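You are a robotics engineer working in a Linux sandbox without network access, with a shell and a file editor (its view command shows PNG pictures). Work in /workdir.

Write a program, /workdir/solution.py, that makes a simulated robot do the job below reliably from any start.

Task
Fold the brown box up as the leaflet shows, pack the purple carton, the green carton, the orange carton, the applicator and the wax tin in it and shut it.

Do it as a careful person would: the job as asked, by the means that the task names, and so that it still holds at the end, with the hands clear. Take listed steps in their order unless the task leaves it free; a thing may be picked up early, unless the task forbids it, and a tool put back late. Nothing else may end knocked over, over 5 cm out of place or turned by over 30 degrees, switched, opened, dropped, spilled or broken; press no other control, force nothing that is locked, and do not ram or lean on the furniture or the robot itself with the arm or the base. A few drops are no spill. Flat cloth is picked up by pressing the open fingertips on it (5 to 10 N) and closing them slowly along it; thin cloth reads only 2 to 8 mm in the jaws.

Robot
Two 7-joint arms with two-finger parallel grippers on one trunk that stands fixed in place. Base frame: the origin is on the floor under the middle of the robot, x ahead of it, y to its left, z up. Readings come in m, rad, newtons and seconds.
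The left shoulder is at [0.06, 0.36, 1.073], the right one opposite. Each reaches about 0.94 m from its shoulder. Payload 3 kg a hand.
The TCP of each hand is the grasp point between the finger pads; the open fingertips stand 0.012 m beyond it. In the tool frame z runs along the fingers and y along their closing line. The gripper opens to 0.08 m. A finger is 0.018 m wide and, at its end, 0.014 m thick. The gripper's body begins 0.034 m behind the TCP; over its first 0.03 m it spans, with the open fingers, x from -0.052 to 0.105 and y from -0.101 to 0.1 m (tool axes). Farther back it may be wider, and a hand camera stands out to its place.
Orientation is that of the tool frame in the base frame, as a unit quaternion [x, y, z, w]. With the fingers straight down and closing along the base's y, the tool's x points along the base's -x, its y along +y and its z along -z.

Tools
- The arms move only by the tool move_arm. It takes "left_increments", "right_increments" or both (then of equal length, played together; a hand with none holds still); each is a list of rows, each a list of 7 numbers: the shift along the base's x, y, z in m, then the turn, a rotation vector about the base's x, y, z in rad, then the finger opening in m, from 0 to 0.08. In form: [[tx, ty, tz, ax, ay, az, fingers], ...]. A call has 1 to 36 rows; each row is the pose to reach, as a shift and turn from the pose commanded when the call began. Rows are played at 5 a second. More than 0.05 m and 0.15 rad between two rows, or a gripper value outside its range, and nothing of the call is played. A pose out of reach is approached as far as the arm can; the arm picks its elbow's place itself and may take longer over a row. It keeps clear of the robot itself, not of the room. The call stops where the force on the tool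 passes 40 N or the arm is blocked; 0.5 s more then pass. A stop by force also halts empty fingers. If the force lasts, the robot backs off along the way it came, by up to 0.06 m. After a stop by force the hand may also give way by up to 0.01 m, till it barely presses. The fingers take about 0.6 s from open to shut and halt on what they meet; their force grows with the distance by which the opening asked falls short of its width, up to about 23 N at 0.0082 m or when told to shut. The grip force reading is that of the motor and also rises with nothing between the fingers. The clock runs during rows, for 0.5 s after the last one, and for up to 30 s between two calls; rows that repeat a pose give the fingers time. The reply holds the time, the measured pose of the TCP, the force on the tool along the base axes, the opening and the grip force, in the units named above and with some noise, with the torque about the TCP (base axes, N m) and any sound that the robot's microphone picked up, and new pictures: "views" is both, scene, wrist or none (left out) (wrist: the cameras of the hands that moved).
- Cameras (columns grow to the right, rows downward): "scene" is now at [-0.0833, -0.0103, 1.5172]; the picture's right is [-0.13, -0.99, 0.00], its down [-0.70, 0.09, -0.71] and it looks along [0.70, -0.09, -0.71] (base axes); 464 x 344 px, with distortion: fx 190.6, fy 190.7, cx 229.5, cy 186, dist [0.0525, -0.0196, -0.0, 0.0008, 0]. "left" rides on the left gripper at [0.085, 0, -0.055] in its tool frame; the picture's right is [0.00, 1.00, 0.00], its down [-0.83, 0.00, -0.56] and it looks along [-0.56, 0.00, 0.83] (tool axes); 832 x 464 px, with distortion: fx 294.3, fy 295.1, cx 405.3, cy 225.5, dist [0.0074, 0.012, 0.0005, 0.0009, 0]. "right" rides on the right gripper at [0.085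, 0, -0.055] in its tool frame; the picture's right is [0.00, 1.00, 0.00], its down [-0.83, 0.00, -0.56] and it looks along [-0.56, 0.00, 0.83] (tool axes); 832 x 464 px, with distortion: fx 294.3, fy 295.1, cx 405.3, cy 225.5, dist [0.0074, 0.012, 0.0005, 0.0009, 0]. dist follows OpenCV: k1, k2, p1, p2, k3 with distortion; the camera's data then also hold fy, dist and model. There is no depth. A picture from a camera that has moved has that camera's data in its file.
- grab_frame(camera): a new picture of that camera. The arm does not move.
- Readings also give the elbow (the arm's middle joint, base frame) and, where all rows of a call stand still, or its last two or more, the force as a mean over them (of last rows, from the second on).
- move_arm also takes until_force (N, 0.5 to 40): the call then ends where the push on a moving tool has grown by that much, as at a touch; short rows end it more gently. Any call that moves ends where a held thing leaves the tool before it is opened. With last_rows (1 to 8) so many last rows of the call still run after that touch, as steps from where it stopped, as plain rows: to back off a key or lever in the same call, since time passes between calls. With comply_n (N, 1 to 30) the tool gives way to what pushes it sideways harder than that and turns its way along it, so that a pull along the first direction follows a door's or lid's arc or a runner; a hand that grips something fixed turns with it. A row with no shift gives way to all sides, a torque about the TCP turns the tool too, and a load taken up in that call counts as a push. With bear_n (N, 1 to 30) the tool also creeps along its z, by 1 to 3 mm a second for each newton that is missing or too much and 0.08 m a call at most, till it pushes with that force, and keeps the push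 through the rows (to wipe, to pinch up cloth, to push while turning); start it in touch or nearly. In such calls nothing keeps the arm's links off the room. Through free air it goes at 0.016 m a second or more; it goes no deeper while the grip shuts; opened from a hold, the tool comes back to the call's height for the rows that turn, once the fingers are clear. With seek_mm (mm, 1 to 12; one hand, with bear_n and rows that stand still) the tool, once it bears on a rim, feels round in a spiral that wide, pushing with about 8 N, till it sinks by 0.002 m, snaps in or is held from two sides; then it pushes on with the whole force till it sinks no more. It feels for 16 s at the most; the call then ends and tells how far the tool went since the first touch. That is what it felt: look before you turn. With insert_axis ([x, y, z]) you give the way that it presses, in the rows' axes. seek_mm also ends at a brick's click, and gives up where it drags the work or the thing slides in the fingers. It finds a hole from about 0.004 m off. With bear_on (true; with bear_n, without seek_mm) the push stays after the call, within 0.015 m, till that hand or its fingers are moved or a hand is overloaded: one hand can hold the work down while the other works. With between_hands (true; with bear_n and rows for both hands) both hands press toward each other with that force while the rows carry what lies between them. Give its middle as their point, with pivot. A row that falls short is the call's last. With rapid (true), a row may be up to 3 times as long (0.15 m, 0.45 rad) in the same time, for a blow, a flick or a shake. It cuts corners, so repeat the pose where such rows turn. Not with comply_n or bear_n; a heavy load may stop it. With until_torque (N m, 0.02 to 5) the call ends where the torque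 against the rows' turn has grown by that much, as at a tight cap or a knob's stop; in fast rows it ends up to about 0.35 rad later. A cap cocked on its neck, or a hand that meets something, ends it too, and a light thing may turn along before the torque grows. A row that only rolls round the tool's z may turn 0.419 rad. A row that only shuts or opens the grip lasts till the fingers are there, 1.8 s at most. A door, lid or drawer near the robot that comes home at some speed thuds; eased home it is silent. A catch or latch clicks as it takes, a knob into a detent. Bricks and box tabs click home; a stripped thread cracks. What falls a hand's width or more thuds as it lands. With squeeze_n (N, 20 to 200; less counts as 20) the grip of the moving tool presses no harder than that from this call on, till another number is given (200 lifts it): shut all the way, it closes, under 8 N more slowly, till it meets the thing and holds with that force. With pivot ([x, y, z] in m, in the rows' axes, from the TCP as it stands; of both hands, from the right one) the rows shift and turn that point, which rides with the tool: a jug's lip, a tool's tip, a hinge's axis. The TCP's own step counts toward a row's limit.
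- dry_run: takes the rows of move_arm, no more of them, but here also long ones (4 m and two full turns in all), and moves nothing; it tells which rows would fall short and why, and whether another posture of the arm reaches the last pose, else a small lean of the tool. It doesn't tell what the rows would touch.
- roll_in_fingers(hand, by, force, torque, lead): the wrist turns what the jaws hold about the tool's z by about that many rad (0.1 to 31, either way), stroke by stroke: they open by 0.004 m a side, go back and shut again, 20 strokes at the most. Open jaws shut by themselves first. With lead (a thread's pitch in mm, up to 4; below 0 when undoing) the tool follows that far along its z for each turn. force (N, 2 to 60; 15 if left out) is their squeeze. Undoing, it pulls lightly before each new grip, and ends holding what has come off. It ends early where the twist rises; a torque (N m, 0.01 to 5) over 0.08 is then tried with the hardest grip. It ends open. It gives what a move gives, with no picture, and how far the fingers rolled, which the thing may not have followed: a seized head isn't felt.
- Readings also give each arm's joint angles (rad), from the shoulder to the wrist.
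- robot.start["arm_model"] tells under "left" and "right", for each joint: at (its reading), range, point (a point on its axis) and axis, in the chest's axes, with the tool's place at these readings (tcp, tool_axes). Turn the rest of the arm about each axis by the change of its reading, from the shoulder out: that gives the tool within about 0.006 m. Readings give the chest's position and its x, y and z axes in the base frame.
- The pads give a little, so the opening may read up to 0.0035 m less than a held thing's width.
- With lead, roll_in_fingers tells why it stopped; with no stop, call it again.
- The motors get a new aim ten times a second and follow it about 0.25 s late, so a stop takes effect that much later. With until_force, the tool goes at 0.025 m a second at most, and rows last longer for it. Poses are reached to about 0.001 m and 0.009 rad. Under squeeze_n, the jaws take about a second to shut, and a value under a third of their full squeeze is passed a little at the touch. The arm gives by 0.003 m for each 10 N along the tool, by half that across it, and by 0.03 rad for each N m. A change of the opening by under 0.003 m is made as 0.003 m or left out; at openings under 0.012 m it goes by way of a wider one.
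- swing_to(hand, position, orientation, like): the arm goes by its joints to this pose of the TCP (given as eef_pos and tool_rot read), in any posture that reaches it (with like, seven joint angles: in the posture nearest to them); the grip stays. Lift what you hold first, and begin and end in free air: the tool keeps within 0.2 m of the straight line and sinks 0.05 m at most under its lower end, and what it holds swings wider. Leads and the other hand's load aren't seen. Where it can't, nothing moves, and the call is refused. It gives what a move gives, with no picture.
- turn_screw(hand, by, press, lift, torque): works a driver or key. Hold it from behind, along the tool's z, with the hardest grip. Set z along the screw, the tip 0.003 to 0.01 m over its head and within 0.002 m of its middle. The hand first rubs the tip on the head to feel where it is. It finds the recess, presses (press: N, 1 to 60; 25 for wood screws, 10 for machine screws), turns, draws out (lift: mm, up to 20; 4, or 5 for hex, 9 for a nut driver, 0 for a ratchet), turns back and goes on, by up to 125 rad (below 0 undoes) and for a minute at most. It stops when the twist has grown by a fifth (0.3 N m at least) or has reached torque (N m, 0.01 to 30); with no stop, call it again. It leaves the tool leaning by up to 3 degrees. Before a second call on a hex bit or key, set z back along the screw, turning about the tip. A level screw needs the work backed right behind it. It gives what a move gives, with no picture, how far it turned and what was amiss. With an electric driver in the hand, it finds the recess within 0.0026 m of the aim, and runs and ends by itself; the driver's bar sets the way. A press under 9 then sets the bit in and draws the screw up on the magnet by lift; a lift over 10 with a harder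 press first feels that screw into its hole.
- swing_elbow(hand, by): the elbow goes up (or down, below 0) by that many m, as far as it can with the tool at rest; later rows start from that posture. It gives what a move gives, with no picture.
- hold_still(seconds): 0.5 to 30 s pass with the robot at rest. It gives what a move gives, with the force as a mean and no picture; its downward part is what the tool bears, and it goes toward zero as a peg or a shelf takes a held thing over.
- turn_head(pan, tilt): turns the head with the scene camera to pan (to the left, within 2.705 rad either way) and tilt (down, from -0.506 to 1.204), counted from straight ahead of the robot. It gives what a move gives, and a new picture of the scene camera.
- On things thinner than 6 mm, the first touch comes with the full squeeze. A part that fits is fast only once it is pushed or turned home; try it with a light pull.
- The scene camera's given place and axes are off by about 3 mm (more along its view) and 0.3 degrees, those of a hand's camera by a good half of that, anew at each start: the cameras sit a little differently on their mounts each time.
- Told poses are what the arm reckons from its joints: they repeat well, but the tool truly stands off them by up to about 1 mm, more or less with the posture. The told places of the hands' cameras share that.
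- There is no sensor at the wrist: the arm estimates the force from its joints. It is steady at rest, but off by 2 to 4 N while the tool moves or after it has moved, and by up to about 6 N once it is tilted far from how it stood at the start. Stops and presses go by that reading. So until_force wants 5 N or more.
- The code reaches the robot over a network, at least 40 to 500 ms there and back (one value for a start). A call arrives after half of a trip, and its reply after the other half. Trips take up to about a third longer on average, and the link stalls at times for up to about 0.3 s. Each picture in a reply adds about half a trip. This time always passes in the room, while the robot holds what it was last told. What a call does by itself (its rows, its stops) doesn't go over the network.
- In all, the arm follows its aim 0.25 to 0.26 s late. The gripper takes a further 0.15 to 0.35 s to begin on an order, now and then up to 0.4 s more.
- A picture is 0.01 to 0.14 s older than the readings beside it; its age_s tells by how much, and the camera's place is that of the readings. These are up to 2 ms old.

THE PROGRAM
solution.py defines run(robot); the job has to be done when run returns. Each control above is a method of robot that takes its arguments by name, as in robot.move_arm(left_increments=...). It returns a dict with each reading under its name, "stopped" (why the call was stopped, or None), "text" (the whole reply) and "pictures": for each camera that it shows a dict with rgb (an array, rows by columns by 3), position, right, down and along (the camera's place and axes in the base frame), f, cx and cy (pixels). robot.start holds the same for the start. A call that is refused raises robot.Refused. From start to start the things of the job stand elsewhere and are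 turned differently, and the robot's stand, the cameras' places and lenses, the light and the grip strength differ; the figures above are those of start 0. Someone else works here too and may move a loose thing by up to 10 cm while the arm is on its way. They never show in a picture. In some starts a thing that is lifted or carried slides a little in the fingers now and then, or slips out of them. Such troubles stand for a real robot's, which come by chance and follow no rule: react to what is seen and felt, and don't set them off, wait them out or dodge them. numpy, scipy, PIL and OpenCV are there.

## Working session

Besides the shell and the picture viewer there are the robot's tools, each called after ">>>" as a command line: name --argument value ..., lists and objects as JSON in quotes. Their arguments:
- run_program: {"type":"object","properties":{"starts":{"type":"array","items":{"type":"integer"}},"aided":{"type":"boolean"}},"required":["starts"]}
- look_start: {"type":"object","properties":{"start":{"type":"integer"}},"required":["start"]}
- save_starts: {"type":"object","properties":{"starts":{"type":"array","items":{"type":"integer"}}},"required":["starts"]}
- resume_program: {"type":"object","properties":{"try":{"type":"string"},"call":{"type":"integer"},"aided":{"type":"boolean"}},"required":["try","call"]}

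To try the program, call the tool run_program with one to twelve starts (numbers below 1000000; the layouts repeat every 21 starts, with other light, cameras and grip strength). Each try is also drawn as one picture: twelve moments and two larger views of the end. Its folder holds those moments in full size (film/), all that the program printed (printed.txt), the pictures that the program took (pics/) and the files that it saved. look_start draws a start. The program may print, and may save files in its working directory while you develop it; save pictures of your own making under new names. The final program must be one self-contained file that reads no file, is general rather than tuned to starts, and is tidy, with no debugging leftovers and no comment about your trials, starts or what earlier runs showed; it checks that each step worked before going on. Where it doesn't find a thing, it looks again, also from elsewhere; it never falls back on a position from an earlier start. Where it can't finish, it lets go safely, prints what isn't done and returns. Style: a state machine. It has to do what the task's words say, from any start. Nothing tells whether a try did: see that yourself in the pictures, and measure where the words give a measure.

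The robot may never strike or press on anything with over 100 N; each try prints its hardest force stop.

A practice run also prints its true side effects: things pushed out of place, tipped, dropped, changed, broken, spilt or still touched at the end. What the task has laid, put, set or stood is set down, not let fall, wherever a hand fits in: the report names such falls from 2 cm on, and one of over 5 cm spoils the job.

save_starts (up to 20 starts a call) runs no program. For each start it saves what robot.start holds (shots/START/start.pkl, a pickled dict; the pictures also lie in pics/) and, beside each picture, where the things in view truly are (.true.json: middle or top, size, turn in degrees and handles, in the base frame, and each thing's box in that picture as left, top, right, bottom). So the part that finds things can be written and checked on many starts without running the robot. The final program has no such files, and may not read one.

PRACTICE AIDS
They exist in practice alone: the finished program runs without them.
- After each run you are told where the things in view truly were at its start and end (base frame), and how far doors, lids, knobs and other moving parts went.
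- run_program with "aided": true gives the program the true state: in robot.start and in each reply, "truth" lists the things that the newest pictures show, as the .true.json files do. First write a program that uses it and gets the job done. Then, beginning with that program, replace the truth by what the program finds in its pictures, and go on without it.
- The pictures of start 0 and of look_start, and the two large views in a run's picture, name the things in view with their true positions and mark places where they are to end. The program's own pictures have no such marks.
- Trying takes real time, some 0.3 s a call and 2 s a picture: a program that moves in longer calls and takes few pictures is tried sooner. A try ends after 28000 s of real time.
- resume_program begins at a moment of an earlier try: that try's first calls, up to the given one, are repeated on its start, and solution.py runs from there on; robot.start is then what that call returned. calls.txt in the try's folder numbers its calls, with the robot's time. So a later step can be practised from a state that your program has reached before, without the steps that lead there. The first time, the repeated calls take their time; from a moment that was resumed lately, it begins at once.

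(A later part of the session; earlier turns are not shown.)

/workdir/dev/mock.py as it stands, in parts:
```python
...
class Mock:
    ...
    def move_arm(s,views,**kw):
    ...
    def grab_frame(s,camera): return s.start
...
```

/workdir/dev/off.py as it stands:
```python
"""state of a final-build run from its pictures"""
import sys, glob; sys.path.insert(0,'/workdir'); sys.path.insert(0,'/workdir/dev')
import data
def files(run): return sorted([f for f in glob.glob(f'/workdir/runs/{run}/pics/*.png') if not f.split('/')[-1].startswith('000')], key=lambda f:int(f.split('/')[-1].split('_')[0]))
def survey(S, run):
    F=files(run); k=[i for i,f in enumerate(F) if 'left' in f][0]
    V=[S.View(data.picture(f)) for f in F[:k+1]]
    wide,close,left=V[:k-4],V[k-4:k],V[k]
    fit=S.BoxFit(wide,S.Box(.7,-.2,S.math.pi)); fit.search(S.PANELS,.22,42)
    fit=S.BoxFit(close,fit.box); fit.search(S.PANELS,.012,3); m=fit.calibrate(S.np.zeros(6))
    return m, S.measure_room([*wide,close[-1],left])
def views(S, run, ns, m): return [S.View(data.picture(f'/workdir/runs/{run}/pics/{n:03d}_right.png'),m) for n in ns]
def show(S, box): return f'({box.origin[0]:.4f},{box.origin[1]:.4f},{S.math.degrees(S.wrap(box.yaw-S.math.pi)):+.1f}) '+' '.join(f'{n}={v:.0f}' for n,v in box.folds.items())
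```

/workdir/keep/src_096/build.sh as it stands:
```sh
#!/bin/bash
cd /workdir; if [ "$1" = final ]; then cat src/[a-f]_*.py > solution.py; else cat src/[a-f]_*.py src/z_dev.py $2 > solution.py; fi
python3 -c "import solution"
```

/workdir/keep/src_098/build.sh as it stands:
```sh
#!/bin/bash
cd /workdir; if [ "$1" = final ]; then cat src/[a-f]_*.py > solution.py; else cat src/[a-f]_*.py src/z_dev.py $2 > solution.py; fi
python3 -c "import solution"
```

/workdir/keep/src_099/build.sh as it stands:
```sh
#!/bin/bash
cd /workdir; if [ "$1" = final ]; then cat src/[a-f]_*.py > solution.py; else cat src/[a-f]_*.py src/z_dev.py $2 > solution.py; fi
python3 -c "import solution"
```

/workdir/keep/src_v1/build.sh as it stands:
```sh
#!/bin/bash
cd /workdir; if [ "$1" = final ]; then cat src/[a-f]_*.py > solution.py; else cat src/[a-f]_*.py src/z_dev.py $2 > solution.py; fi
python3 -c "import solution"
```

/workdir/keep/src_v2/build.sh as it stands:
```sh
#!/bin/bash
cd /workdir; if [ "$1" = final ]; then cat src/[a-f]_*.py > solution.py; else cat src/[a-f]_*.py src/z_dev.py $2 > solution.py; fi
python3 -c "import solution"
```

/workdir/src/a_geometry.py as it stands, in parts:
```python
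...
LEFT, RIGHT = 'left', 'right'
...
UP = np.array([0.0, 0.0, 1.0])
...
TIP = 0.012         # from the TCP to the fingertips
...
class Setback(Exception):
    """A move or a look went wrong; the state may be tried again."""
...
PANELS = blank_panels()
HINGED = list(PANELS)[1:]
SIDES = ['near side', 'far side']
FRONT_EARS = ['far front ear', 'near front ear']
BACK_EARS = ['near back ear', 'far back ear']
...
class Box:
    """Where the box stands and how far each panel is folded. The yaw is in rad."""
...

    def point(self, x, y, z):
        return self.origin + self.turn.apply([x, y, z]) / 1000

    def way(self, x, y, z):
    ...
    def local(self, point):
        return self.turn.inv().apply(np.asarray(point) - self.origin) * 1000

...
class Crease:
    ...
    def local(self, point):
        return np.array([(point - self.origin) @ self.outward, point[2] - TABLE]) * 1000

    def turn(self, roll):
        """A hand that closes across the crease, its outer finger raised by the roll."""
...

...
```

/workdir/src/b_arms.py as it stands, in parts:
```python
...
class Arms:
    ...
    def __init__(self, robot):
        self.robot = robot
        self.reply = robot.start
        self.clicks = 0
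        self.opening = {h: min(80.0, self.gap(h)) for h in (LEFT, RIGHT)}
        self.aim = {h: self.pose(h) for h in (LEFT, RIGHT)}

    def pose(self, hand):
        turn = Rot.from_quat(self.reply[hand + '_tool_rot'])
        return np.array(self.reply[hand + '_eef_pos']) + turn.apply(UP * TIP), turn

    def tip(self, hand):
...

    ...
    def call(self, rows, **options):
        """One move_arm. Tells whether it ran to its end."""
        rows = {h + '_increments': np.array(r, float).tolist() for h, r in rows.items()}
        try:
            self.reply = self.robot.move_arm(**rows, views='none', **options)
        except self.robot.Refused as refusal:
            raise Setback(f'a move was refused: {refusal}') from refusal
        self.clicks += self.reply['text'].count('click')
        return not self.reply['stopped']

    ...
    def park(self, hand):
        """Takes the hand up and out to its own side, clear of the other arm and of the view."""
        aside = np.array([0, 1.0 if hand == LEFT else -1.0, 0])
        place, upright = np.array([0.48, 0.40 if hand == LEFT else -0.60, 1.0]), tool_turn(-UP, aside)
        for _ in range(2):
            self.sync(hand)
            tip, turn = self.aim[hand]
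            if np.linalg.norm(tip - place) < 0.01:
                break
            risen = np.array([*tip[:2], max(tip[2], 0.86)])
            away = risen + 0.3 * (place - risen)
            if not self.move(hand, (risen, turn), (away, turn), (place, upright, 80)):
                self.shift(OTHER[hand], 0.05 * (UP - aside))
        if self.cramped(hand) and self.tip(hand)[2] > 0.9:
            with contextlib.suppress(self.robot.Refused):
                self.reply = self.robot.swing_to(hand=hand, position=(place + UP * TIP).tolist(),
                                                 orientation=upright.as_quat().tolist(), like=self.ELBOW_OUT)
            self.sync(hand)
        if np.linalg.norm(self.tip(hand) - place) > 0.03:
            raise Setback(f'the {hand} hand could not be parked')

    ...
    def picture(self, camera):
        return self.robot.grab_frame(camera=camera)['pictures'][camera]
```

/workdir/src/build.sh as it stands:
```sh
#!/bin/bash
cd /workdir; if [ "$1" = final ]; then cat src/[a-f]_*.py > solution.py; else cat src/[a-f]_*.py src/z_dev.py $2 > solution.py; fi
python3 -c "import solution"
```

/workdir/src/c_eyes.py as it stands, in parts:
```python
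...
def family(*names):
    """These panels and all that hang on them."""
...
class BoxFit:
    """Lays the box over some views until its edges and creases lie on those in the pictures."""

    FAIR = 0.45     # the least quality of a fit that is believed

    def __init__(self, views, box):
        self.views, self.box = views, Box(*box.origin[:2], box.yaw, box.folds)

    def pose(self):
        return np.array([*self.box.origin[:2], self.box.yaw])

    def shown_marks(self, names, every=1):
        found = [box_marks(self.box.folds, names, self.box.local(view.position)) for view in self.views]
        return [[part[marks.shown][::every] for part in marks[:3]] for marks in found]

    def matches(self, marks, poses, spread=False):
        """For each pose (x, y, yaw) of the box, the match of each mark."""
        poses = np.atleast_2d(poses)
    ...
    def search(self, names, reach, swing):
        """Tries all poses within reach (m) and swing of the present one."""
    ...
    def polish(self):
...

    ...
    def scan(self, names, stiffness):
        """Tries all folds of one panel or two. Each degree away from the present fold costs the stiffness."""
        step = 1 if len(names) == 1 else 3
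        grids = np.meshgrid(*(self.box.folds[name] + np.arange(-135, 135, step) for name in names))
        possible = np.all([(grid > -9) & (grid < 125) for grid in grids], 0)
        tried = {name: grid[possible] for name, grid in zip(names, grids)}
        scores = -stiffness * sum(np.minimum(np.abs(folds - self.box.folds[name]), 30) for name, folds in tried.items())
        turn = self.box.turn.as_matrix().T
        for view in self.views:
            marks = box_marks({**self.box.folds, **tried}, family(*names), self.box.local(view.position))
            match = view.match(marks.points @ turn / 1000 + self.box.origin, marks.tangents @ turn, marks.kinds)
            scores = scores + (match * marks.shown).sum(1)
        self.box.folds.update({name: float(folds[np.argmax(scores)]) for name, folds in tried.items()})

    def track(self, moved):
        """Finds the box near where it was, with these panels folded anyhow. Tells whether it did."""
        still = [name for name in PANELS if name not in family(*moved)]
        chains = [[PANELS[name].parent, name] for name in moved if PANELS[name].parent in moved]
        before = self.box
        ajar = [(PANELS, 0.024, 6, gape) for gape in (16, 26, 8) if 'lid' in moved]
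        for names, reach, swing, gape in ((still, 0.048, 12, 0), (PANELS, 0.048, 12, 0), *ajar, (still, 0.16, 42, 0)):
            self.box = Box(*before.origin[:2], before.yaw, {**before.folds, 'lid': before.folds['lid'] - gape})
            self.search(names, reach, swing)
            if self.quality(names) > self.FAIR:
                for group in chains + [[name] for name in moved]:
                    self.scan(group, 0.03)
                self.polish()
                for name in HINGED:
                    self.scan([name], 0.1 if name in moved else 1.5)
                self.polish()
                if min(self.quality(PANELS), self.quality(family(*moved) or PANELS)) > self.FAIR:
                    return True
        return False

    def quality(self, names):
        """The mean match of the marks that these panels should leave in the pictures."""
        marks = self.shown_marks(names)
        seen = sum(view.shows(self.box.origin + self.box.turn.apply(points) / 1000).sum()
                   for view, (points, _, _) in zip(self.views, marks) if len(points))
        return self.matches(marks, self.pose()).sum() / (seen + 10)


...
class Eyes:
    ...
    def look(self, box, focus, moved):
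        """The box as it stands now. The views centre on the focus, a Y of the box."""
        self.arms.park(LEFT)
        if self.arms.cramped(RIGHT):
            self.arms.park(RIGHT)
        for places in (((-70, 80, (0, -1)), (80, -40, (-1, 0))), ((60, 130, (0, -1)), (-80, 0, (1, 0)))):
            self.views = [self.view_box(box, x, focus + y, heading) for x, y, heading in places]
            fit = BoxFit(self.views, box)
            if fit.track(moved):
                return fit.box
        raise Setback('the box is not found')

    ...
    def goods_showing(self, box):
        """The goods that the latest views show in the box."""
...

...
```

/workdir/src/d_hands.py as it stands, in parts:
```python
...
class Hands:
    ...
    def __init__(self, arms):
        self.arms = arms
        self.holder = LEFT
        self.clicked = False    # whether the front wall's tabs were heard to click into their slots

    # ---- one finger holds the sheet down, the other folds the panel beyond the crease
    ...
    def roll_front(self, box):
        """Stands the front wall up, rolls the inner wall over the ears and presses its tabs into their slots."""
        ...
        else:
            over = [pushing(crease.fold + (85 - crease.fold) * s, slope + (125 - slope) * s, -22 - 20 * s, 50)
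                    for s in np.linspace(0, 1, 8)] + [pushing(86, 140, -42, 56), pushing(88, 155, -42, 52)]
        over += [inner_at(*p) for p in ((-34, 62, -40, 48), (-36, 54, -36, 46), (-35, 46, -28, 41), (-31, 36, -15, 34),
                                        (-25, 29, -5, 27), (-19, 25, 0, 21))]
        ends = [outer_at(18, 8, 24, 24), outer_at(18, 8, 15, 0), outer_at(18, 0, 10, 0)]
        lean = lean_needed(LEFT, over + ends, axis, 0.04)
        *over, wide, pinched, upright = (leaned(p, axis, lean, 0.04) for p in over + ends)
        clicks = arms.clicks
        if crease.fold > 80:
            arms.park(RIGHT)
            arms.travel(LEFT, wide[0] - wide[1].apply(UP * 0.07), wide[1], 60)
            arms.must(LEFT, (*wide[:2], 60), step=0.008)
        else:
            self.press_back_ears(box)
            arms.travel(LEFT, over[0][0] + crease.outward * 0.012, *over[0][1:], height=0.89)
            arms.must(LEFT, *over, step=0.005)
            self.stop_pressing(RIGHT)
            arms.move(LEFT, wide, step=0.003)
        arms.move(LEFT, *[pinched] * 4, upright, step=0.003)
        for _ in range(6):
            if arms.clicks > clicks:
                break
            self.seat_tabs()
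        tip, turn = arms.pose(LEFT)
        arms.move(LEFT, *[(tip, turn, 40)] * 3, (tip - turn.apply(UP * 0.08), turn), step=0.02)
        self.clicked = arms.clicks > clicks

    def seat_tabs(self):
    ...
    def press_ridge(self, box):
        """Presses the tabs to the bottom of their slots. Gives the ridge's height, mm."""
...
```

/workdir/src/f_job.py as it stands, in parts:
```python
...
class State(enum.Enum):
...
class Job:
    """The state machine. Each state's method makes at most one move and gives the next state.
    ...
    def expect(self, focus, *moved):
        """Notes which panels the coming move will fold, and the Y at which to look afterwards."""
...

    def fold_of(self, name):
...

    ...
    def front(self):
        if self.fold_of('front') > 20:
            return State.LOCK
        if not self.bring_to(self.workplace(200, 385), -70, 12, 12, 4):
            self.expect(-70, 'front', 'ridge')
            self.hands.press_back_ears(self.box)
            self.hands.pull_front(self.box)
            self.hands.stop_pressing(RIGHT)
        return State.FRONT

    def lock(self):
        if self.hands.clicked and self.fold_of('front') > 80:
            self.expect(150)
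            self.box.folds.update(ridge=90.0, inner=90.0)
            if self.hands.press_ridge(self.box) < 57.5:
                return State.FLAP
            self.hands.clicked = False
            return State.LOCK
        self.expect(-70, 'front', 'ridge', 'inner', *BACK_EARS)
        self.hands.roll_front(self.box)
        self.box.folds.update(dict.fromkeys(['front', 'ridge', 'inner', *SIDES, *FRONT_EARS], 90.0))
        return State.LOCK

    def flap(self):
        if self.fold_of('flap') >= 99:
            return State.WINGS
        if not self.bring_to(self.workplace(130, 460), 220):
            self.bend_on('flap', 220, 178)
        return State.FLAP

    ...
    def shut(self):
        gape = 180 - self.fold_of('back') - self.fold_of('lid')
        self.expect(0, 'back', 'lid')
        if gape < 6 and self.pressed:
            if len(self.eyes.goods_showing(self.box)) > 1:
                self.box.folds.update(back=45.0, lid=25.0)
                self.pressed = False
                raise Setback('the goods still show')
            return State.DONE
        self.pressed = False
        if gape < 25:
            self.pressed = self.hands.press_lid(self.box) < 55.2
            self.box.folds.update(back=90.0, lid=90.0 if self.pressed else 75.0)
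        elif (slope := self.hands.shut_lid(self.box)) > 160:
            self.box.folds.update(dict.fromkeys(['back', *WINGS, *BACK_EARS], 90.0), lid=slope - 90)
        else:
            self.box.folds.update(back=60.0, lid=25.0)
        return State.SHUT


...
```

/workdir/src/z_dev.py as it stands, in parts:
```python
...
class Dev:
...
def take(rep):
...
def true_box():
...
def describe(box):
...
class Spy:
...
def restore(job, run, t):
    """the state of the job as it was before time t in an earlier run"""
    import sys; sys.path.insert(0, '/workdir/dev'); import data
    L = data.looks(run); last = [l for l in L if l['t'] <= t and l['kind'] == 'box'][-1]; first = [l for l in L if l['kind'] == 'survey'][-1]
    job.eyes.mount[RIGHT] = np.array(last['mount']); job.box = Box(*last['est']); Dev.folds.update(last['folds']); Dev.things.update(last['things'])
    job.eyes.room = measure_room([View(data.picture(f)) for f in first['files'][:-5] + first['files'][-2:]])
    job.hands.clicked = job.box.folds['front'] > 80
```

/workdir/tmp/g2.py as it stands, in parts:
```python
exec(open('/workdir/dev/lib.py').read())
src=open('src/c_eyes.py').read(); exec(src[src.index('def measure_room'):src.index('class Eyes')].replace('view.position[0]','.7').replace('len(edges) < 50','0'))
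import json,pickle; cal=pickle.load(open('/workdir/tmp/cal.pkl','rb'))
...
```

```bash
cd /workdir; cat runs/103_start34/log.txt | cut -c1-290
```

```text
 2071 shut_lid call 0
 2075 l16 R[ 10.  60. 206.] L[101. -75.  78.] [ 1. -0.  1.] [ 1. -2.  1.] [ 0.29 -0.54  1.22] 
 2077 l3 R[ 10.  61. 206.] L[102. -54.  32.] [0. 0. 1.] [ 0. -1.  0.] [ 0.29 -0.54  1.22] 
 2078 l1 R[ 10.  60. 206.] L[102. -55.  32.] [0. 0. 1.] [ 1. -1.  0.] [ 0.29 -0.54  1.22] 
 2079 l1 R[ 10.  60. 206.] L[102. -55.  32.] [0. 0. 1.] [-0. -1.  4.] [ 0.29 -0.54  1.22] 
 2083 r18 R[-95. 310.  91.] L[102. -54.  32.] [1. 0. 1.] [-0.  0.  5.] [ 0.25 -0.62  1.09] 
 2089 r27 R[-101.   12.  163.] L[102. -55.  32.] [ 2. -1.  1.] [-0.  2.  4.] [ 0.36 -0.46  1.15] 
 2091 l6 R[-102.   11.  163.] L[101. -75.  76.] [ 1. -1.  1.] [ 1. -2.  0.] [ 0.36 -0.46  1.15] 
 2097 l25 R[-102.   12.  163.] L[136.   3. 158.] [ 0. -1.  1.] [ 1. -3.  0.] [ 0.36 -0.46  1.15] 
 2100 r12 l12 R[-71.   9. 158.] L[104.  -2. 154.] [ 6. -1.  2.] [-6. -3. -1.] [ 0.35 -0.49  1.15] 
 2104    moved green carton [0.58, -0.232, 0.752] -> [0.584, -0.232, 0.752] -89.0 0
 2104    moved wax tin [0.669, -0.237, 0.753] -> [0.673, -0.236, 0.753] -98.0 0
 2104 r19 l19 R[-91. -20.  98.] L[102. -41.  89.] [3. 0. 5.] [-2. -4. -2.] [ 0.37 -0.46  1.11] 
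 2106 r6 l6 R[-102.  -21.   96.] L[122. -40.  91.] [0. 1. 0.] [ 1. -2. -1.] [ 0.37 -0.44  1.11] 
 2107    moved purple carton [0.682, -0.156, 0.756] -> [0.686, -0.157, 0.756] -86.0 0
 2107    moved green carton [0.585, -0.232, 0.752] -> [0.589, -0.233, 0.752] -88.0 0
 2107    moved orange carton [0.632, -0.162, 0.753] -> [0.636, -0.163, 0.753] -87.0 0
 2107    moved applicator [0.579, -0.156, 0.754] -> [0.583, -0.156, 0.754] -88.0 0
 2107    moved wax tin [0.674, -0.234, 0.753] -> [0.678, -0.235, 0.753] -98.0 0
 2107 r4 R[-113.  -22.   86.] L[122. -40.  91.] [0. 0. 3.] [ 1. -2. -1.] [ 0.38 -0.43  1.1 ] 
 2109 r3 R[-113.  -23.   81.] L[122. -40.  91.] [0. 2. 5.] [ 1. -2. -1.] [ 0.38 -0.43  1.1 ] 
 2110 r3 R[-113.  -23.   74.] L[122. -40.  91.] [0. 0. 5.] [ 1. -2. -1.] [ 0.38 -0.43  1.09] 
 2111 r3 R[-113.  -25.   67.] L[122. -40.  91.] [0. 1. 6.] [ 1. -2. -1.] [ 0.38 -0.43  1.09] 
 2112 r3 R[-113.  -24.   60.] L[122. -40.  91.] [0. 1. 6.] [ 1. -2. -1.] [ 0.38 -0.43  1.09] 
 2113 r2 R[-114.  -25.   56.] L[122. -40.  91.] [-0.  0.  7.] [ 1. -2. -1.] [ 0.38 -0.43  1.09] 
 2114 l2 R[-114.  -25.   55.] L[192. -40. 102.] [1. 0. 6.] [ 1. -2. -0.] [ 0.38 -0.43  1.09] 
 2116 r6 R[-113.  -24.   84.] L[191. -40. 102.] [ 1.  0. -0.] [ 1. -2. -0.] [ 0.38 -0.43  1.1 ] 
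 2118 r3 R[-113.  -24.  183.] L[191. -40. 102.] [ 1.  0. -1.] [ 1. -2. -0.] [ 0.37 -0.43  1.14] 
 2118    -> 178.51351351351352
 2119 r2 R[-113.  -24.  187.] L[191. -40. 102.] [ 1. -0. -0.] [ 1. -2. -0.] [ 0.37 -0.43  1.14] 
 2122 r10 R[-118.  -25.  287.] L[191. -40. 102.] [ 1. -0.  0.] [ 1. -2.  0.] [ 0.37 -0.4   1.18] 
 2123 l2 R[-118.  -25.  287.] L[192. -40. 105.] [ 1. -0.  0.] [ 1. -2. -0.] [ 0.37 -0.4   1.18] 
 2126 l10 R[-118.  -25.  287.] L[224. -41. 188.] [2. 0. 0.] [ 1. -1. -0.] [ 0.37 -0.4   1.18] 
 2132 l26 R[-119.  -25.  287.] L[ 143. -590.  260.] [ 1. -0.  0.] [ 0. -1. -1.] [ 0.37 -0.4   1.18] 
 2137    parked left [-2.06  0.69  2.02  2.51 -0.7   1.09 -1.13]
 2141 r16 R[150. 409. 260.] L[ 143. -590.  260.] [ 1. -0. -0.] [ 0. -0.  0.] [ 0.01 -0.66  1.19] 
 2141    parked right [-2.02  1.25  1.83  2.26 -1.16  1.55 -1.28]
```

```bash
cd /workdir; cat > tmp/res34.py <<'E'

def run(robot):
    take(robot.start); job = Dev.job = Job(Spy(robot)); A=job.arms
    job.box = Box(.6270,-.1889,math.pi+math.radians(.4))
    print(robot.start['text'][:1500])
    print(job.box.local(A.tip(RIGHT)).round(1), job.box.local(A.tip(LEFT)).round(1))
    for c in ('left','right','scene'): take(robot.grab_frame(camera=c))
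    print(describe(true_box()), Dev.things['brown box'])
    for n in ('right lid wing','left lid wing','lid','back wall','lid flap'): print(Dev.things.get('brown box '+n))
E
src/build.sh dev tmp/res34.py
```

```text
(no output)
```

>>> resume_program --try "101_start34" --call 810 --aided true

```text
start 34: the program ran to its end; ended at 2108 s after 3 calls; force stops 0; side effects: care box lid is still touched; care box right dust is still touched; care box left dust is still touched; picture: runs/104_start34/film.png
truly, at the start (base frame, m): brown box middle [0.676, -0.224, 0.741], turned -173.0 degrees; purple carton middle [0.589, 0.235, 0.757], turned -115.0 degrees; brown box inside top [0.676, -0.226, 0.743], turned -173.0 degrees; green carton middle [0.648, 0.207, 0.753], turned -115.0 degrees; orange carton middle [0.705, 0.18, 0.754], turned -115.0 degrees; applicator middle [0.759, 0.155, 0.755], turned -115.0 degrees; wax tin middle [0.818, 0.127, 0.754], turned -115.0 degrees; blue goods tray middle [0.702, 0.182, 0.744], turned -115.0 degrees; brown box right side middle [0.548, -0.239, 0.741], turned to 0.0 degrees (shut 90.0, open 0.0); brown box right front ear middle [0.535, -0.122, 0.741], turned to -0.0 degrees (shut 90.0, open 0.0); brown box front wall middle [0.662, -0.107, 0.741], turned to -0.0 degrees (shut 90.0, open 0.0); brown box wall top middle [0.659, -0.077, 0.741], turned to -0.0 degrees (shut 90.0, open 0.0); brown box inner wall middle [0.655, -0.048, 0.741], turned to -0.0 degrees (shut 90.0, open 0.0); brown box right back ear middle [0.562, -0.356, 0.741], turned to 0.0 degrees (shut 90.0, open 0.0); brown box back wall middle [0.689, -0.342, 0.741], turned to -0.0 degrees (shut 90.0, open 0.0); brown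 box left side middle [0.803, -0.21, 0.741], turned to 0.0 degrees (shut 90.0, open 0.0)
truly, at the end (base frame, m): brown box middle [0.63, -0.186, 0.741], turned -178.0 degrees; purple carton middle [0.682, -0.157, 0.756], turned -87.0 degrees; brown box left lid wing middle [0.725, -0.185, 0.822], turned to 96.8 degrees (shut 90.0, open 0.0); brown box right lid wing middle [0.533, -0.192, 0.822], turned to 89.4 degrees (shut 90.0, open 0.0); brown box right side middle [0.529, -0.189, 0.768], turned to 89.7 degrees (shut 90.0, open 0.0); brown box left side middle [0.732, -0.182, 0.768], turned to 89.2 degrees (shut 90.0, open 0.0); brown box right front ear middle [0.555, -0.1, 0.768], turned to 89.6 degrees (shut 90.0, open 0.0); brown box lid middle [0.631, -0.202, 0.838], turned to 59.4 degrees (shut 90.0, open 0.0); brown box lid flap middle [0.628, -0.12, 0.86], turned to 100.7 degrees (shut 90.0, open 0.0); brown box wall top middle [0.627, -0.097, 0.795], turned to 89.9 degrees (shut 90.0, open 0.0); brown box left back ear middle [0.706, -0.271, 0.768], turned to 90.0 degrees (shut 90.0, open 0.0); brown box inner wall middle [0.627, -0.101, 0.768], turned to 89.3 degrees (shut 90.0, open 0.0); brown box front wall middle [0.627, -0.094, 0.768], turned to 89.5 degrees (shut 90.0, open 0.0); brown box right back ear middle [0.561, -0.276, 0.768], turned to 90.0 degrees (shut 90.0, open 0.0); brown box back wall middle [0.633, -0.277, 0.768], turned to 90.5 degrees (shut 90.0, open 0.0); box leaflet middle [1.057, -0.212, 0.873], turned -110.0 degrees
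truly, parts that move: brown box right side turns from 90 (shut) to 0 (open) degrees: 0 at the start, 0 to 89.8 on the way, 89.7 at the end; brown box right front ear turns from 90 (shut) to 0 (open) degrees: -0 at the start, -0 to 89.6 on the way, 89.6 at the end; brown box front wall turns from 90 (shut) to 0 (open) degrees: -0 at the start, -0 to 89.5 on the way, 89.5 at the end; brown box wall top turns from 90 (shut) to 0 (open) degrees: -0 at the start, -0 to 90 on the way, 89.9 at the end; brown box inner wall turns from 90 (shut) to 0 (open) degrees: -0 at the start, -0 to 89.3 on the way, 89.3 at the end; brown box right back ear turns from 90 (shut) to 0 (open) degrees: 0 at the start, 0 to 90 on the way, 90 at the end; brown box back wall turns from 90 (shut) to 0 (open) degrees: -0 at the start, -0 to 90.5 on the way, 90.5 at the end; brown box left side turns from 90 (shut) to 0 (open) degrees: 0 at the start, 0 to 89.2 on the way, 89.2 at the end
time_s: 2107.8
left_eef_pos: [0.5148, -0.1485, 0.8377]
left_tool_rot: [0.888, -0.021, 0.46, 0.009]
left_force: [-3.5, -1.2, 0.1]
left_ft_torque: [0.2, -0.14, 0.26]
left_opening: 0.0
left_gripper_force: 32.7
left_joint angles: [0.597, 0.695, 0.391, 1.88, -1.841, 0.878, -0.824]
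left_elbow: [0.2581, 0.1869, 1.267]
right_eef_pos: [0.7181, -0.1685, 0.8519]
right_tool_rot: [0.971, -0.228, -0.066, 0.018]
right_force: [4.5, 0.2, 1.8]
right_ft_torque: [-0.03, 0.14, -0.2]
right_opening: 0.0662
right_gripper_force: 1.2
right_joint angles: [-0.559, 1.393, 1.37, 1.422, -1.264, 1.499, -1.864]
right_elbow: [0.369, -0.4581, 1.1131]
left joints allow a turn about the tool's z of: [2.793, -2.967]
right joints allow a turn about the tool's z of: [4.014, -1.745]
chest position: [-0.0002, -0.0, 1.0732]
chest axes: [[1.0, 0.0, 0.0001], [0.0, 1.0, 0.0], [-0.0001, 0.0, 1.0]]
head pan, tilt: [-0.098, 0.824]
stops so far: 2, the hardest at 40 N
stopped in row 19 (right hand): the force on the tool changed by as much as was asked; the commanded pose now lies on the row's line, as far along as the tool got
[-89.6 -19.7 100. ] [102.1 -40.7  90.8]
(0.630,-0.186,+2.0) FW=90 WT=90 IW=89 BW=90 LID=59 FL=101 RS=90 RW=89 RFE=90 RBE=90 LS=89 LW=97 LBE=90 {'name': 'brown box', 'centre': [0.63, -0.186, 0.741], 'size': [0.203, 0.183, 0.003], 'yaw': -178.0, 'tilt': 0, 'foot_top_z': [0.74, 0.743]}
{'name': 'brown box right lid wing', 'centre': [0.533, -0.192, 0.822], 'handles': [[0.532, -0.173, 0.814]], 'moves': 'turns', 'axis': [0.03, -0.86, -0.5], 'pivot': [0.534, -0.205, 0.838], 'now': 89.4, 'shut_open': [90.0, 0.0]}
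{'name': 'brown box left lid wing', 'centre': [0.725, -0.185, 0.822], 'handles': [[0.722, -0.167, 0.814]], 'moves': 'turns', 'axis': [-0.03, 0.86, 0.5], 'pivot': [0.728, -0.199, 0.838], 'now': 96.8, 'shut_open': [90.0, 0.0]}
{'name': 'brown box lid', 'centre': [0.631, -0.202, 0.838], 'moves': 'turns', 'axis': [-1.0, -0.03, 0.0], 'pivot': [0.633, -0.277, 0.794], 'now': 59.4, 'shut_open': [90.0, 0.0]}
{'name': 'brown box back wall', 'centre': [0.633, -0.277, 0.768], 'moves': 'turns', 'axis': [-1.0, -0.03, 0.0], 'pivot': [0.633, -0.277, 0.741], 'now': 90.5, 'shut_open': [90.0, 0.0]}
{'name': 'brown box lid flap', 'centre': [0.628, -0.12, 0.86], 'handles': [[0.628, -0.115, 0.846]], 'moves': 'turns', 'axis': [-1.0, -0.03, 0.0], 'pivot': [0.628, -0.127, 0.881], 'now': 100.7, 'shut_open': [90.0, 0.0]}
```

```bash
cd /workdir; for r in runs/09[0-9]_start*; do [ -f $r/log.txt ] && awk -v r=$r '/ shut_lid /{on=1; s=r": "} on{ l=$0; gsub(/ +/," ",l); if (l !~ /parked|moved/) s=s" | "substr(l,1,70) } on&&/->|SETBACK/{print s; on=0}' $r/log.txt; done | cut -c1-420
```

```text
runs/090_start6:  |  1869 shut_lid call 0 |  1896 ready (0.624,-0.185,+2.0) FW=90 WT=90 IW=89 BW=28 LID=36 FL=100 
runs/090_start6:  |  1928 shut_lid call 21 |  1958 ready (0.614,-0.169,+15.0) LID=37 LBE=90 0 [-1. 0. -1.] [-0. 2. 
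runs/091_start6:  |  1869 shut_lid call 0 |  1895 ready (0.624,-0.185,+3.0) FW=90 WT=90 IW=89 BW=28 LID=33 FL=100  |  1898 squeezed (0.624,-0.184,+3.0) RW=91 LW=94 0 [ 5. 2. -1.] [-4. 0. 
runs/094_start42:  |  2699 shut_lid call 0 |  2725 ready (0.629,-0.186,+3.0) FW=90 WT=92 IW=87 BW=29 LID=34 FL=101 
runs/095_start4:  |  2623 shut_lid call 0 |  2649 ready (0.673,-0.239,+1.0) FW=90 WT=93 IW=87 BW=28 LID=33 FL=99 R
runs/096_start10:  |  1776 shut_lid call 690 |  1803 ready (0.634,-0.186,+2.0) LID=34 RBE=90 LBE=90 0 [-1. -2. 0.] [ 
runs/096_start14:  |  2469 shut_lid call 926 |  2499 ready (0.634,-0.185,+2.0) LID=33 RBE=90 LBE=90 0 [-2. -2. 0.] [  |  2502 squeezed (0.634,-0.184,+3.0) RW=92 LW=97 0 [ 5. -2. 0.] [-2. 2. 
runs/096_start16:  |  1825 shut_lid call 679 |  1853 ready (0.632,-0.190,+1.0) LID=33 RBE=90 LBE=90 0 [ 1. -2. 2.] [  |  1857 squeezed (0.632,-0.189,+1.0) RW=93 LW=94 0 [ 6. -1. 4.] [-5. 3. 
runs/096_start17:  |  2420 shut_lid call 918 |  2449 ready (0.632,-0.185,+2.0) LID=34 RBE=90 LBE=90 0 [ 0. -5. 2.] [ 
runs/098_start11:  |  2036 shut_lid call 795 |  2064 ready (0.628,-0.188,+1.0) LID=34 RBE=90 LBE=90 0 [ 0. -1. -0.] [ |  2068 squeezed (0.628,-0.187,+1.0) RW=92 LW=97 0 [6. 2. 0.] [-4. 2. 0.
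runs/098_start13:  |  1914 shut_lid call 663 |  1944 ready (0.625,-0.182,+2.0) LID=34 RS=90 RBE=90 LBE=90 0 [-1. -1.  |  1948 squeezed (0.624,-0.182,+3.0) RW=93 LW=95 0 [3. 1. 1.] [-3. -0. 0
runs/098_start14:  |  1895 shut_lid call 694 |  1924 ready (0.635,-0.187,+1.0) LID=34 RBE=90 LBE=90 0 [ 1. -2. 1.] [ 
runs/098_start15:  |  1956 shut_lid call 663 |  1986 ready (0.635,-0.218,+1.0) LID=34 RBE=90 LBE=90 0 [ 1. 0. -1.] [- |  1990 squeezed (0.636,-0.217,+1.0) RW=92 LW=98 0 [ 5. 1. -1.] [-6. 2. 
runs/098_start18:  |  1813 shut_lid call 716 |  1841 ready (0.629,-0.186,+3.0) LID=34 RBE=90 LBE=90 0 [ 0. -3. 1.] [- |  1844 squeezed (0.628,-0.184,+4.0) RW=92 LW=96 0 [ 5. -3. 1.] [-5. -1.
runs/098_start19:  |  1790 shut_lid call 698 |  1817 ready (0.629,-0.199,+4.0) LID=34 RBE=90 LBE=90 0 [ 2. -2. -0.] [ |  1820 squeezed (0.629,-0.198,+4.0) RW=92 LW=97 0 [ 7. -2. -0.] [-5. 1.
runs/099_start22:  |  1927 shut_lid call 767
runs/099_start23:  |  1908 shut_lid call 663
runs/099_start24:  |  1660 shut_lid call 625
runs/099_start25:  |  1833 shut_lid call 682
runs/099_start26:  |  1948 shut_lid call 740
runs/099_start28:  |  1928 shut_lid call 708
runs/099_start29:  |  1835 shut_lid call 721
runs/099_start30:  |  2081 shut_lid call 748
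```

```bash
cd /workdir; for r in runs/090_start6 runs/094_start42 runs/096_start10 runs/096_start17 runs/098_start14; do echo $r; sed -n '/ shut_lid /,$p' $r/log.txt | grep -v "parked\|moved" | sed -E 's/ +/ /g' | cut -c1-130 | head -9; done; echo; for r in runs/10[01]_start* runs/099_start*; do python3 - $r <<'E'
import sys
L=[l.split() for l in open(sys.argv[1]+'/calls.txt')]; t=[float(l[1]) for l in L]; d=[0]+[b-a for a,b in zip(t,t[1:])]
# shut: 6s push, release, 5.7, 3.0
out=[]
for i in range(len(d)-12):
    if 5.7<d[i]<6.6 and 1.5<d[i+1]<2.4 and 5.3<d[i+2]<6.4 and 2.8<d[i+3]<3.6 and L[i][3]=='move_arm' and t[i]>1300: out.append(' '.join(f'{x:.1f}' for x in d[i+4:i+10]))
print(sys.argv[1][5:], ' || '.join(out))
E
done
```

```text
runs/090_start6
 1869 shut_lid call 0
 1896 ready (0.624,-0.185,+2.0) FW=90 WT=90 IW=89 BW=28 LID=36 FL=100 RS=90 RW=52 RFE=90 RBE=87 LS=89 LW=53 LFE=90 LBE=90 0 [ 1. -
 1898 squeezed (0.617,-0.183,+7.0) LID=34 RW=104 LW=79 0 [ 7. 1. -1.] [-4. 2. -4.]
 1901 STOP stopped in row 13 (right hand): the force on the tool passed its limit at 4
 1901 down (0.617,-0.168,+10.0) LID=40 RW=83 LW=75 0 [1. 0. 4.] [ 1. 2. -3.]
 1904 let go (0.615,-0.171,+13.0) 7 [-5. 3. 10.] [ 2. 2. -3.]
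 1905 home (0.615,-0.172,+13.0) 7 [-3. -0. 18.] [ 1. 2. -3.]
 1910 -> 139.8857142857143
 1928 box (0.615,-0.169,+14.5) BW=38 LID=18 RW=57 LW=54 LBE=85 q0.95
runs/094_start42
 2699 shut_lid call 0
 2725 ready (0.629,-0.186,+3.0) FW=90 WT=92 IW=87 BW=29 LID=34 FL=101 RS=90 RW=50 RFE=90 RBE=90 LS=89 LW=40 LFE=90 LBE=90 0 [-2. -
 2728 squeezed (0.625,-0.165,+13.0) BW=90 RW=97 0 [9. 1. 0.] [-5. 0. 3.]
 2733 down (0.629,-0.162,+16.0) LID=65 RW=104 LW=20 1 [6. 1. 5.] [-3. -1. -3.]
 2735 let go (0.632,-0.160,+16.0) LID=60 RW=88 LW=28 0 [-1. 0. 1.] [ 3. -1. -2.]
 2740 home (0.629,-0.160,+17.0) LID=79 LW=2 LBE=94 0 [ 0. -0. 10.] [ 2. -1. -2.]
 2744 -> 168.1081081081081
 2762 NOBOX (0.628,-0.160,+17.0) LID=70 LW=14 LBE=90 E:LID+8 E:LW+76 q0.58
 2774 box (0.628,-0.160,+17.0) E(0.7,2.6,0.2) E:BW+3 E:LID+21 E:LW+76 q0.51
runs/096_start10
 1776 shut_lid call 690
 1803 ready (0.634,-0.186,+2.0) LID=34 RBE=90 LBE=90 0 [-1. -2. 0.] [ 2. -2. 1.]
 1806 squeezed (0.634,-0.184,+2.0) RW=93 LW=95 0 [ 6. -0. 1.] [-3. -1. 0.]
 1811 down (0.635,-0.184,+4.0) LID=60 RW=95 0 [ 1. -1. 2.] [-2. -1. 1.]
 1813 let go (0.638,-0.183,+6.0) LID=62 RW=88 LW=87 0 [-2. -0. -1.] [ 2. -2. 2.]
 1820 home (0.642,-0.184,+5.0) LID=89 0 [0. 0. 4.] [ 3. -3. 0.]
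 1824 -> 178.51351351351352
 1842 box (0.642,-0.184,+5.0) BW=90 q0.97
 1842 press_lid call 716
runs/096_start17
 2420 shut_lid call 918
 2449 ready (0.632,-0.185,+2.0) LID=34 RBE=90 LBE=90 0 [ 0. -5. 2.] [ 0. 4. -3.]
 2452 squeezed (0.632,-0.183,+3.0) RW=93 LW=94 0 [ 4. -2. 1.] [-5. 3. -0.]
 2457 down (0.633,-0.182,+5.0) LID=60 RW=96 0 [ 0. -2. 2.] [-4. 3. -2.]
 2459 let go (0.637,-0.181,+6.0) LID=62 RW=88 LW=87 0 [-2. -0. 1.] [ 2. 2. -3.]
 2466 home (0.641,-0.183,+6.0) LID=89 0 [-0. -2. 5.] [ 0. 3. -2.]
 2470 -> 178.51351351351352
 2489 box (0.641,-0.183,+6.0) BW=90 E(0.5,1.7,-0.5) E:BW+16 E:LID-16 q0.71
 2489 press_lid call 944
runs/098_start14
 1895 shut_lid call 694
 1924 ready (0.635,-0.187,+1.0) LID=34 RBE=90 LBE=90 0 [ 1. -2. 1.] [ 3. 0. -0.]
 1927 squeezed (0.634,-0.185,+1.0) RW=92 LW=93 0 [ 5. -1. 3.] [-4. 1. -0.]
 1932 down (0.637,-0.185,+3.0) LID=61 LW=96 0 [ 2. -2. 2.] [-0. -0. 0.]
 1934 let go (0.639,-0.184,+5.0) RW=88 LW=87 0 [-0. 0. -0.] [ 4. 1. -0.]
 1942 home (0.643,-0.186,+5.0) LID=90 0 [-3. 0. 8.] [ 3. 1. -0.]
 1947 -> 178.51351351351352
 1966 box (0.643,-0.186,+5.0) BW=90 q1.00
 1966 press_lid call 720

100_start20 
100_start27 
100_start31 4.4 1.8 1.3 1.2 1.2 1.2
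100_start33 4.5 1.9 1.6 1.3 1.3 1.4
100_start37 4.6 1.8 1.5 1.3 1.4 1.3
100_start38 4.6 1.9 1.6 1.4 1.4 1.4
100_start45 4.4 1.8 1.4 1.2 1.2 1.3
100_start46 4.4 1.7 1.4 1.1 1.2 1.1
100_start49 4.5 1.9 1.5 1.4 1.2 1.3
100_start63 
101_start32 4.7 2.9 1.8 1.5 1.6 1.5
101_start34 4.7 4.7 3.0 3.4 3.3 1.6 || 4.2 4.2 3.1 4.3 4.5 1.8 || 4.5 1.9 1.4 1.2 1.3 1.3 || 4.4 1.9 1.5 1.3 1.2 1.3
101_start35 4.4 1.8 1.4 1.2 1.1 1.2
101_start36 
101_start44 4.6 2.0 1.6 1.4 1.4 1.4
101_start47 4.4 1.8 1.4 1.2 1.2 1.2
101_start48 4.6 1.8 1.4 1.2 1.1 1.2
101_start66 4.6 2.0 1.6 1.5 1.4 1.5
101_start70 
101_start84 4.4 1.8 1.6 1.2 1.2 1.2
099_start22 4.4 1.7 1.4 1.2 1.1 1.2
099_start23 4.7 2.0 1.7 1.4 1.4 1.5
099_start24 4.4 1.9 1.4 1.3 1.2 1.3
099_start25 4.5 1.9 1.4 1.3 1.3 1.3
099_start26 4.4 1.9 1.4 1.3 1.2 1.3
099_start28 4.5 2.0 1.5 1.3 1.3 1.3
099_start29 4.4 1.8 1.3 1.2 1.2 1.1
099_start30 4.6 1.9 1.6 1.4 1.3 1.4
```

```bash
cd /workdir; nproc; free -g | head -2; grep -l " tuck_flap" runs/*/log.txt; for f in $(grep -l " tuck_flap" runs/*/log.txt); do echo $f; grep -B3 -A5 " tuck_flap" $f | sed -E 's/ +/ /g' | cut -c1-170 | head -24; done; grep -h -A1 " press_lid" runs/09[689]*/log.txt | grep -- "->" | awk '{printf "%.1f ", $3}'; echo; grep -h "FL=" runs/09[89]*/log.txt | grep -o "FL=[0-9]*" | awk -F= '$2>90{printf "%s ", $2}'
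```

```text
2
               total        used        free      shared  buff/cache   available
Mem:               3           0           3           0           0           3
runs/077_start3/log.txt
runs/078_start3/log.txt
runs/077_start3/log.txt
 1748 moved wax tin [0.712, -0.325, 0.753] -> [0.721, -0.319, 0.753] 149.0 0
 1748 parked left [ 1.15 -0.79 -1.17 2.5 -0.8 1.17 -1.06]
 1755 box (0.677,-0.279,+5.0) FW=90 WT=91 IW=88 BW=90 LID=75 FL=95 RS=90 RW=88 RFE=90 RBE=88 LS=89 LW=88 LFE=90 LBE=90 E(1.6,-0.7,-0.5) E:LID-3 q0.58
 1755 tuck_flap call 5
 1777 short left [ 0.646 -0.167 0.809] by 0.086 0.26 stretch 0.617 F [-1. 0. -1.] ['tuck_flap', 'travel', 'must', 'move'] [2.859, -1.159, -2.089, 1.747, -0.525, 0.298, 2.
 1777 lost SETBACK the left hand did not arrive (out of reach)
 1793 STOP stopped in row 33 (left hand): the arm was blocked (forearm on something ou
 1795 STOP stopped in row 3 (left hand): the arm was blocked (forearm on something out
 1795 lost SETBACK the left hand did not arrive (stopped in row 3 (left hand): the arm was blocked (forearm on something outside); the commanded pose is now
--
 1803 lost SETBACK the left hand did not arrive (stopped in row 4 (left hand): the arm was blocked; the commanded pose is now the measured one)
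 1805 STOP stopped in row 4 (left hand): the arm was blocked (forearm on something out
 1814 box (0.677,-0.279,+5.0) RBE=90 E(2.0,-1.4,0.0) E:LW-8 q0.79
 1814 tuck_flap call 29
 1836 short left [ 0.645 -0.166 0.809] by 0.088 0.28 stretch 0.615 F [-2. 1. -1.] ['tuck_flap', 'travel', 'must', 'move'] [2.855, -1.141, -2.098, 1.766, -0.524, 0.283, 2.
 1836 lost SETBACK the left hand did not arrive (out of reach)
 1852 STOP stopped in row 32 (left hand): the arm was blocked (forearm on something ou
 1854 STOP stopped in row 3 (left hand): the arm was blocked; the commanded pose is no
 1854 lost SETBACK the left hand did not arrive (stopped in row 3 (left hand): the arm was blocked; the commanded pose is now the measured one)
--
 1863 STOP stopped in row 4 (left hand): the arm was blocked (forearm on something out
 1863 lost SETBACK the left hand did not arrive (stopped in row 4 (left hand): the arm was blocked (forearm on something outside); the commanded pose is now
 1869 box (0.677,-0.279,+5.0) E(2.1,-1.3,-0.0) E:LW-10 q0.77
 1869 tuck_flap call 50
runs/078_start3/log.txt
 1754 parked left [-2.06 0.69 2.02 2.51 -0.7 1.09 -1.13]
 1762 box (0.677,-0.279,+5.0) FW=90 WT=91 IW=88 BW=90 LID=75 FL=95 RS=90 RW=88 RFE=90 RBE=90 LS=89 LW=88 LFE=90 LBE=90 q0.71
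 1762 press_lid call 6
 1776 tuck_flap call 9
 1788 tucked (0.678,-0.279,+5.0) 0 [-2. -3. 11.] [-4. 10. -1.]
 1809 -> 53.00000000000004
 1815 NOBOX (0.678,-0.280,+5.0) LID=91 q0.21
 1828 box (0.678,-0.280,+5.0) E:BW+3 E:LID-4 E:RW-8 q0.59
 1841 parked right [-2.05 1.17 1.81 2.27 -1.11 1.48 -1.31]
53.3 53.2 53.9 53.4 54.0 54.0 53.2 53.9 53.6 53.8 53.8 53.6 53.6 53.6 53.9 53.9 53.6 53.3 
122 102 121 102 122 102 122 103 122 102 100 121 102 100 102 100 103 102 103 100 102 102 100 102 102 100 
```

```bash
cd /workdir; python3 - <<'E'
def sub(p, old, new):
    s=open(p).read(); assert s.count(old)==1, (p, old, s.count(old)); open(p,'w').write(s.replace(old,new))
A,B,C,D,F='src/a_geometry.py','src/b_arms.py','src/c_eyes.py','src/d_hands.py','src/f_job.py'
# sounds
sub(B,"        self.clicks = 0\n","        self.clicked = False    # whether a click has been heard\n")
sub(B,"""    def pose(self, hand):
        turn""","""    def hear(self, reply):
        self.clicked = self.clicked or 'click' in reply['text']
        return reply

    def pose(self, hand):
        turn""")
sub(B,"self.reply = self.robot.move_arm(**rows, views='none', **options)","self.reply = self.hear(self.robot.move_arm(**rows, views='none', **options))")
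sub(B,"        self.clicks += self.reply['text'].count('click')\n","")
sub(B,"""                self.reply = self.robot.swing_to(hand=hand, position=(place + UP * TIP).tolist(),
                                                 orientation=upright.as_quat().tolist(), like=self.ELBOW_OUT)
""","""                self.reply = self.hear(self.robot.swing_to(hand=hand, position=(place + UP * TIP).tolist(),
                                                           orientation=upright.as_quat().tolist(), like=self.ELBOW_OUT))
""")
sub(B,"return self.robot.grab_frame(camera=camera)['pictures'][camera]","return self.hear(self.robot.grab_frame(camera=camera))['pictures'][camera]")
sub(D,"        self.clicked = False    # whether the front wall's tabs were heard to click into their slots\n","")
sub(D,"        clicks = arms.clicks\n        if crease.fold > 80:","        if crease.fold > 70:")
sub(D,"            if arms.clicks > clicks:\n","            if arms.clicked:\n")
sub(D,"        self.clicked = arms.clicks > clicks\n","")
sub(F,"""        if self.fold_of('front') > 20:
            return""","""        if self.fold_of('front') > 20:
            self.arms.clicked = False
            return""")
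s=open(F).read(); old=s[s.index("    def lock(self):"):s.index("    def flap(self):")]
sub(F,old,'''    def lock(self):
        """The wall is locked once its tabs have clicked and its ridge is felt at the right height."""
        wall = ['front', 'ridge', 'inner']
        self.expect(-70, *wall, *BACK_EARS)
        if not self.arms.clicked:
            self.hands.roll_front(self.box)
            self.box.folds.update(dict.fromkeys([*wall, *SIDES, *FRONT_EARS], 90.0))
        elif 52.5 < self.hands.press_ridge(self.box) < 57.5:
            self.box.folds.update(dict.fromkeys(wall, 90.0))
            self.expect(150)
            return State.FLAP
        else:
            self.arms.clicked = False
        return State.LOCK

''')
sub(F,"""            if len(self.eyes.goods_showing(self.box)) > 1:
                self.box.folds.update(back=45.0, lid=25.0)
                self.pressed = False
                raise Setback('the goods still show')
""","")
# the fit
sub(C,'''    FAIR = 0.45     # the least quality of a fit that is believed

    def __init__(self, views, box):
        self.views, self.box = views, Box(*box.origin[:2], box.yaw, box.folds)
''','''    FAIR = 0.45     # the least quality of a fit that is believed
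    SURE = 0.75     # the quality at which no better fit is sought

    def __init__(self, views, box, open_lid=False):
        self.views, self.box = views, box.copy()
        self.most = {**dict.fromkeys(HINGED, 125), 'back': 95, 'lid': 78 if open_lid else 100}
''')
sub(C,"possible = np.all([(grid > -9) & (grid < 125) for grid in grids], 0)","possible = np.all([(grid > -9) & (grid < self.most[name]) for name, grid in zip(names, grids)], 0)")
s=open(C).read(); old=s[s.index("    def track(self, moved):"):s.index("    def quality(self, names):")]
sub(C,old,'''    def settle(self, box, groups, moved):
        """Fits the folds of these groups of panels, then all folds. Gives the quality and the box."""
        self.box = box.copy()
        for group in groups:
            self.scan(group, 0.03)
        self.polish()
        for name in HINGED:
            self.scan([name], 0.1 if name in moved else 1.5)
        self.polish()
        whole = self.quality(PANELS)
        return (whole if self.quality(family(*moved) or PANELS) > self.FAIR else 0), self.box

    def track(self, moved):
        """Finds the box near where it was, with these panels folded anyhow. Tells whether it did."""
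        still = [name for name in PANELS if name not in family(*moved)]
        singles = [[name] for name in moved]
        chains = [[PANELS[name].parent, name] for name in moved if PANELS[name].parent in moved]
        before, best = self.box, (0, self.box)
        ajar = [(PANELS, 0.024, 6, gape) for gape in (16, 26, 8) if 'lid' in moved]
        for names, reach, swing, gape in ((still, 0.048, 12, 0), (PANELS, 0.048, 12, 0), *ajar, (still, 0.16, 42, 0)):
            self.box = before.copy(lid=before.folds['lid'] - gape)
            self.search(names, reach, swing)
            if self.quality(names) > self.FAIR:
                found = self.box
                fits = [self.settle(found, first + singles, moved) for first in ([chains, []] if chains else [[]])]
                best = max(best, *fits, key=lambda fit: fit[0])
            if best[0] > self.SURE:
                break
        self.box = best[1]
        return best[0] > self.FAIR

''')
sub(A,'''    def point(self, x, y, z):
        return self.origin + self.turn.apply([x, y, z]) / 1000
''','''    def copy(self, **folds):
        return Box(*self.origin[:2], self.yaw, {**self.folds, **folds})

    def point(self, x, y, z):
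        return self.origin + self.turn.apply([x, y, z]) / 1000
''')
sub(C,"            fit = BoxFit(self.views, box)\n            if fit.track","            fit = BoxFit(self.views, box, open_lid='lid' in moved and len(self.goods_showing(box)) > 1)\n            if fit.track")
sub('src/z_dev.py',"job.hands.clicked = job.box.folds['front'] > 80","job.arms.clicked = job.box.folds['front'] > 80")
E
grep -n "clicks\|\.clicked" src/*.py; src/build.sh final; ls tmp/*.py | tr '\n' ' '; for r in runs/09[4-9]*; do echo -n "$r:$(cat $r/looks.jsonl 2>/dev/null | wc -l) "; done
```

```text
src/b_arms.py:14:        self.clicked = False    # whether a click has been heard
src/b_arms.py:19:        self.clicked = self.clicked or 'click' in reply['text']
src/d_hands.py:416:            if arms.clicked:
src/f_job.py:157:            self.arms.clicked = False
src/f_job.py:170:        if not self.arms.clicked:
src/f_job.py:178:            self.arms.clicked = False
src/z_dev.py:169:    job.arms.clicked = job.box.folds['front'] > 80
tmp/chroma.py tmp/e.py tmp/e1.py tmp/f.py tmp/fit.py tmp/flip.py tmp/g1.py tmp/g2.py tmp/g3.py tmp/k1.py tmp/lay.py tmp/o1.py tmp/o34.py tmp/o36.py tmp/order.py tmp/p1.py tmp/pl.py tmp/res34.py tmp/resume.py tmp/room.py tmp/s1.py tmp/sol.py tmp/t1.py tmp/v1.py tmp/v2.py tmp/v3.py tmp/v4.py tmp/v5.py tmp/v6.py tmp/v7.py tmp/v8.py tmp/w7.py tmp/watch.py tmp/x1.py runs/094_start42:3 runs/095_start4:2 runs/096_start10:73 runs/096_start11:34 runs/096_start14:85 runs/096_start15:28 runs/096_start16:73 runs/096_start17:80 runs/097_start11:0 runs/098_start11:81 runs/098_start13:68 runs/098_start14:75 runs/098_start15:64 runs/098_start18:75 runs/098_start19:76 runs/099_start22:81 runs/099_start23:69 runs/099_start24:65 runs/099_start25:69 runs/099_start26:75 runs/099_start28:75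 runs/099_start29:75 runs/099_start30:75 
```

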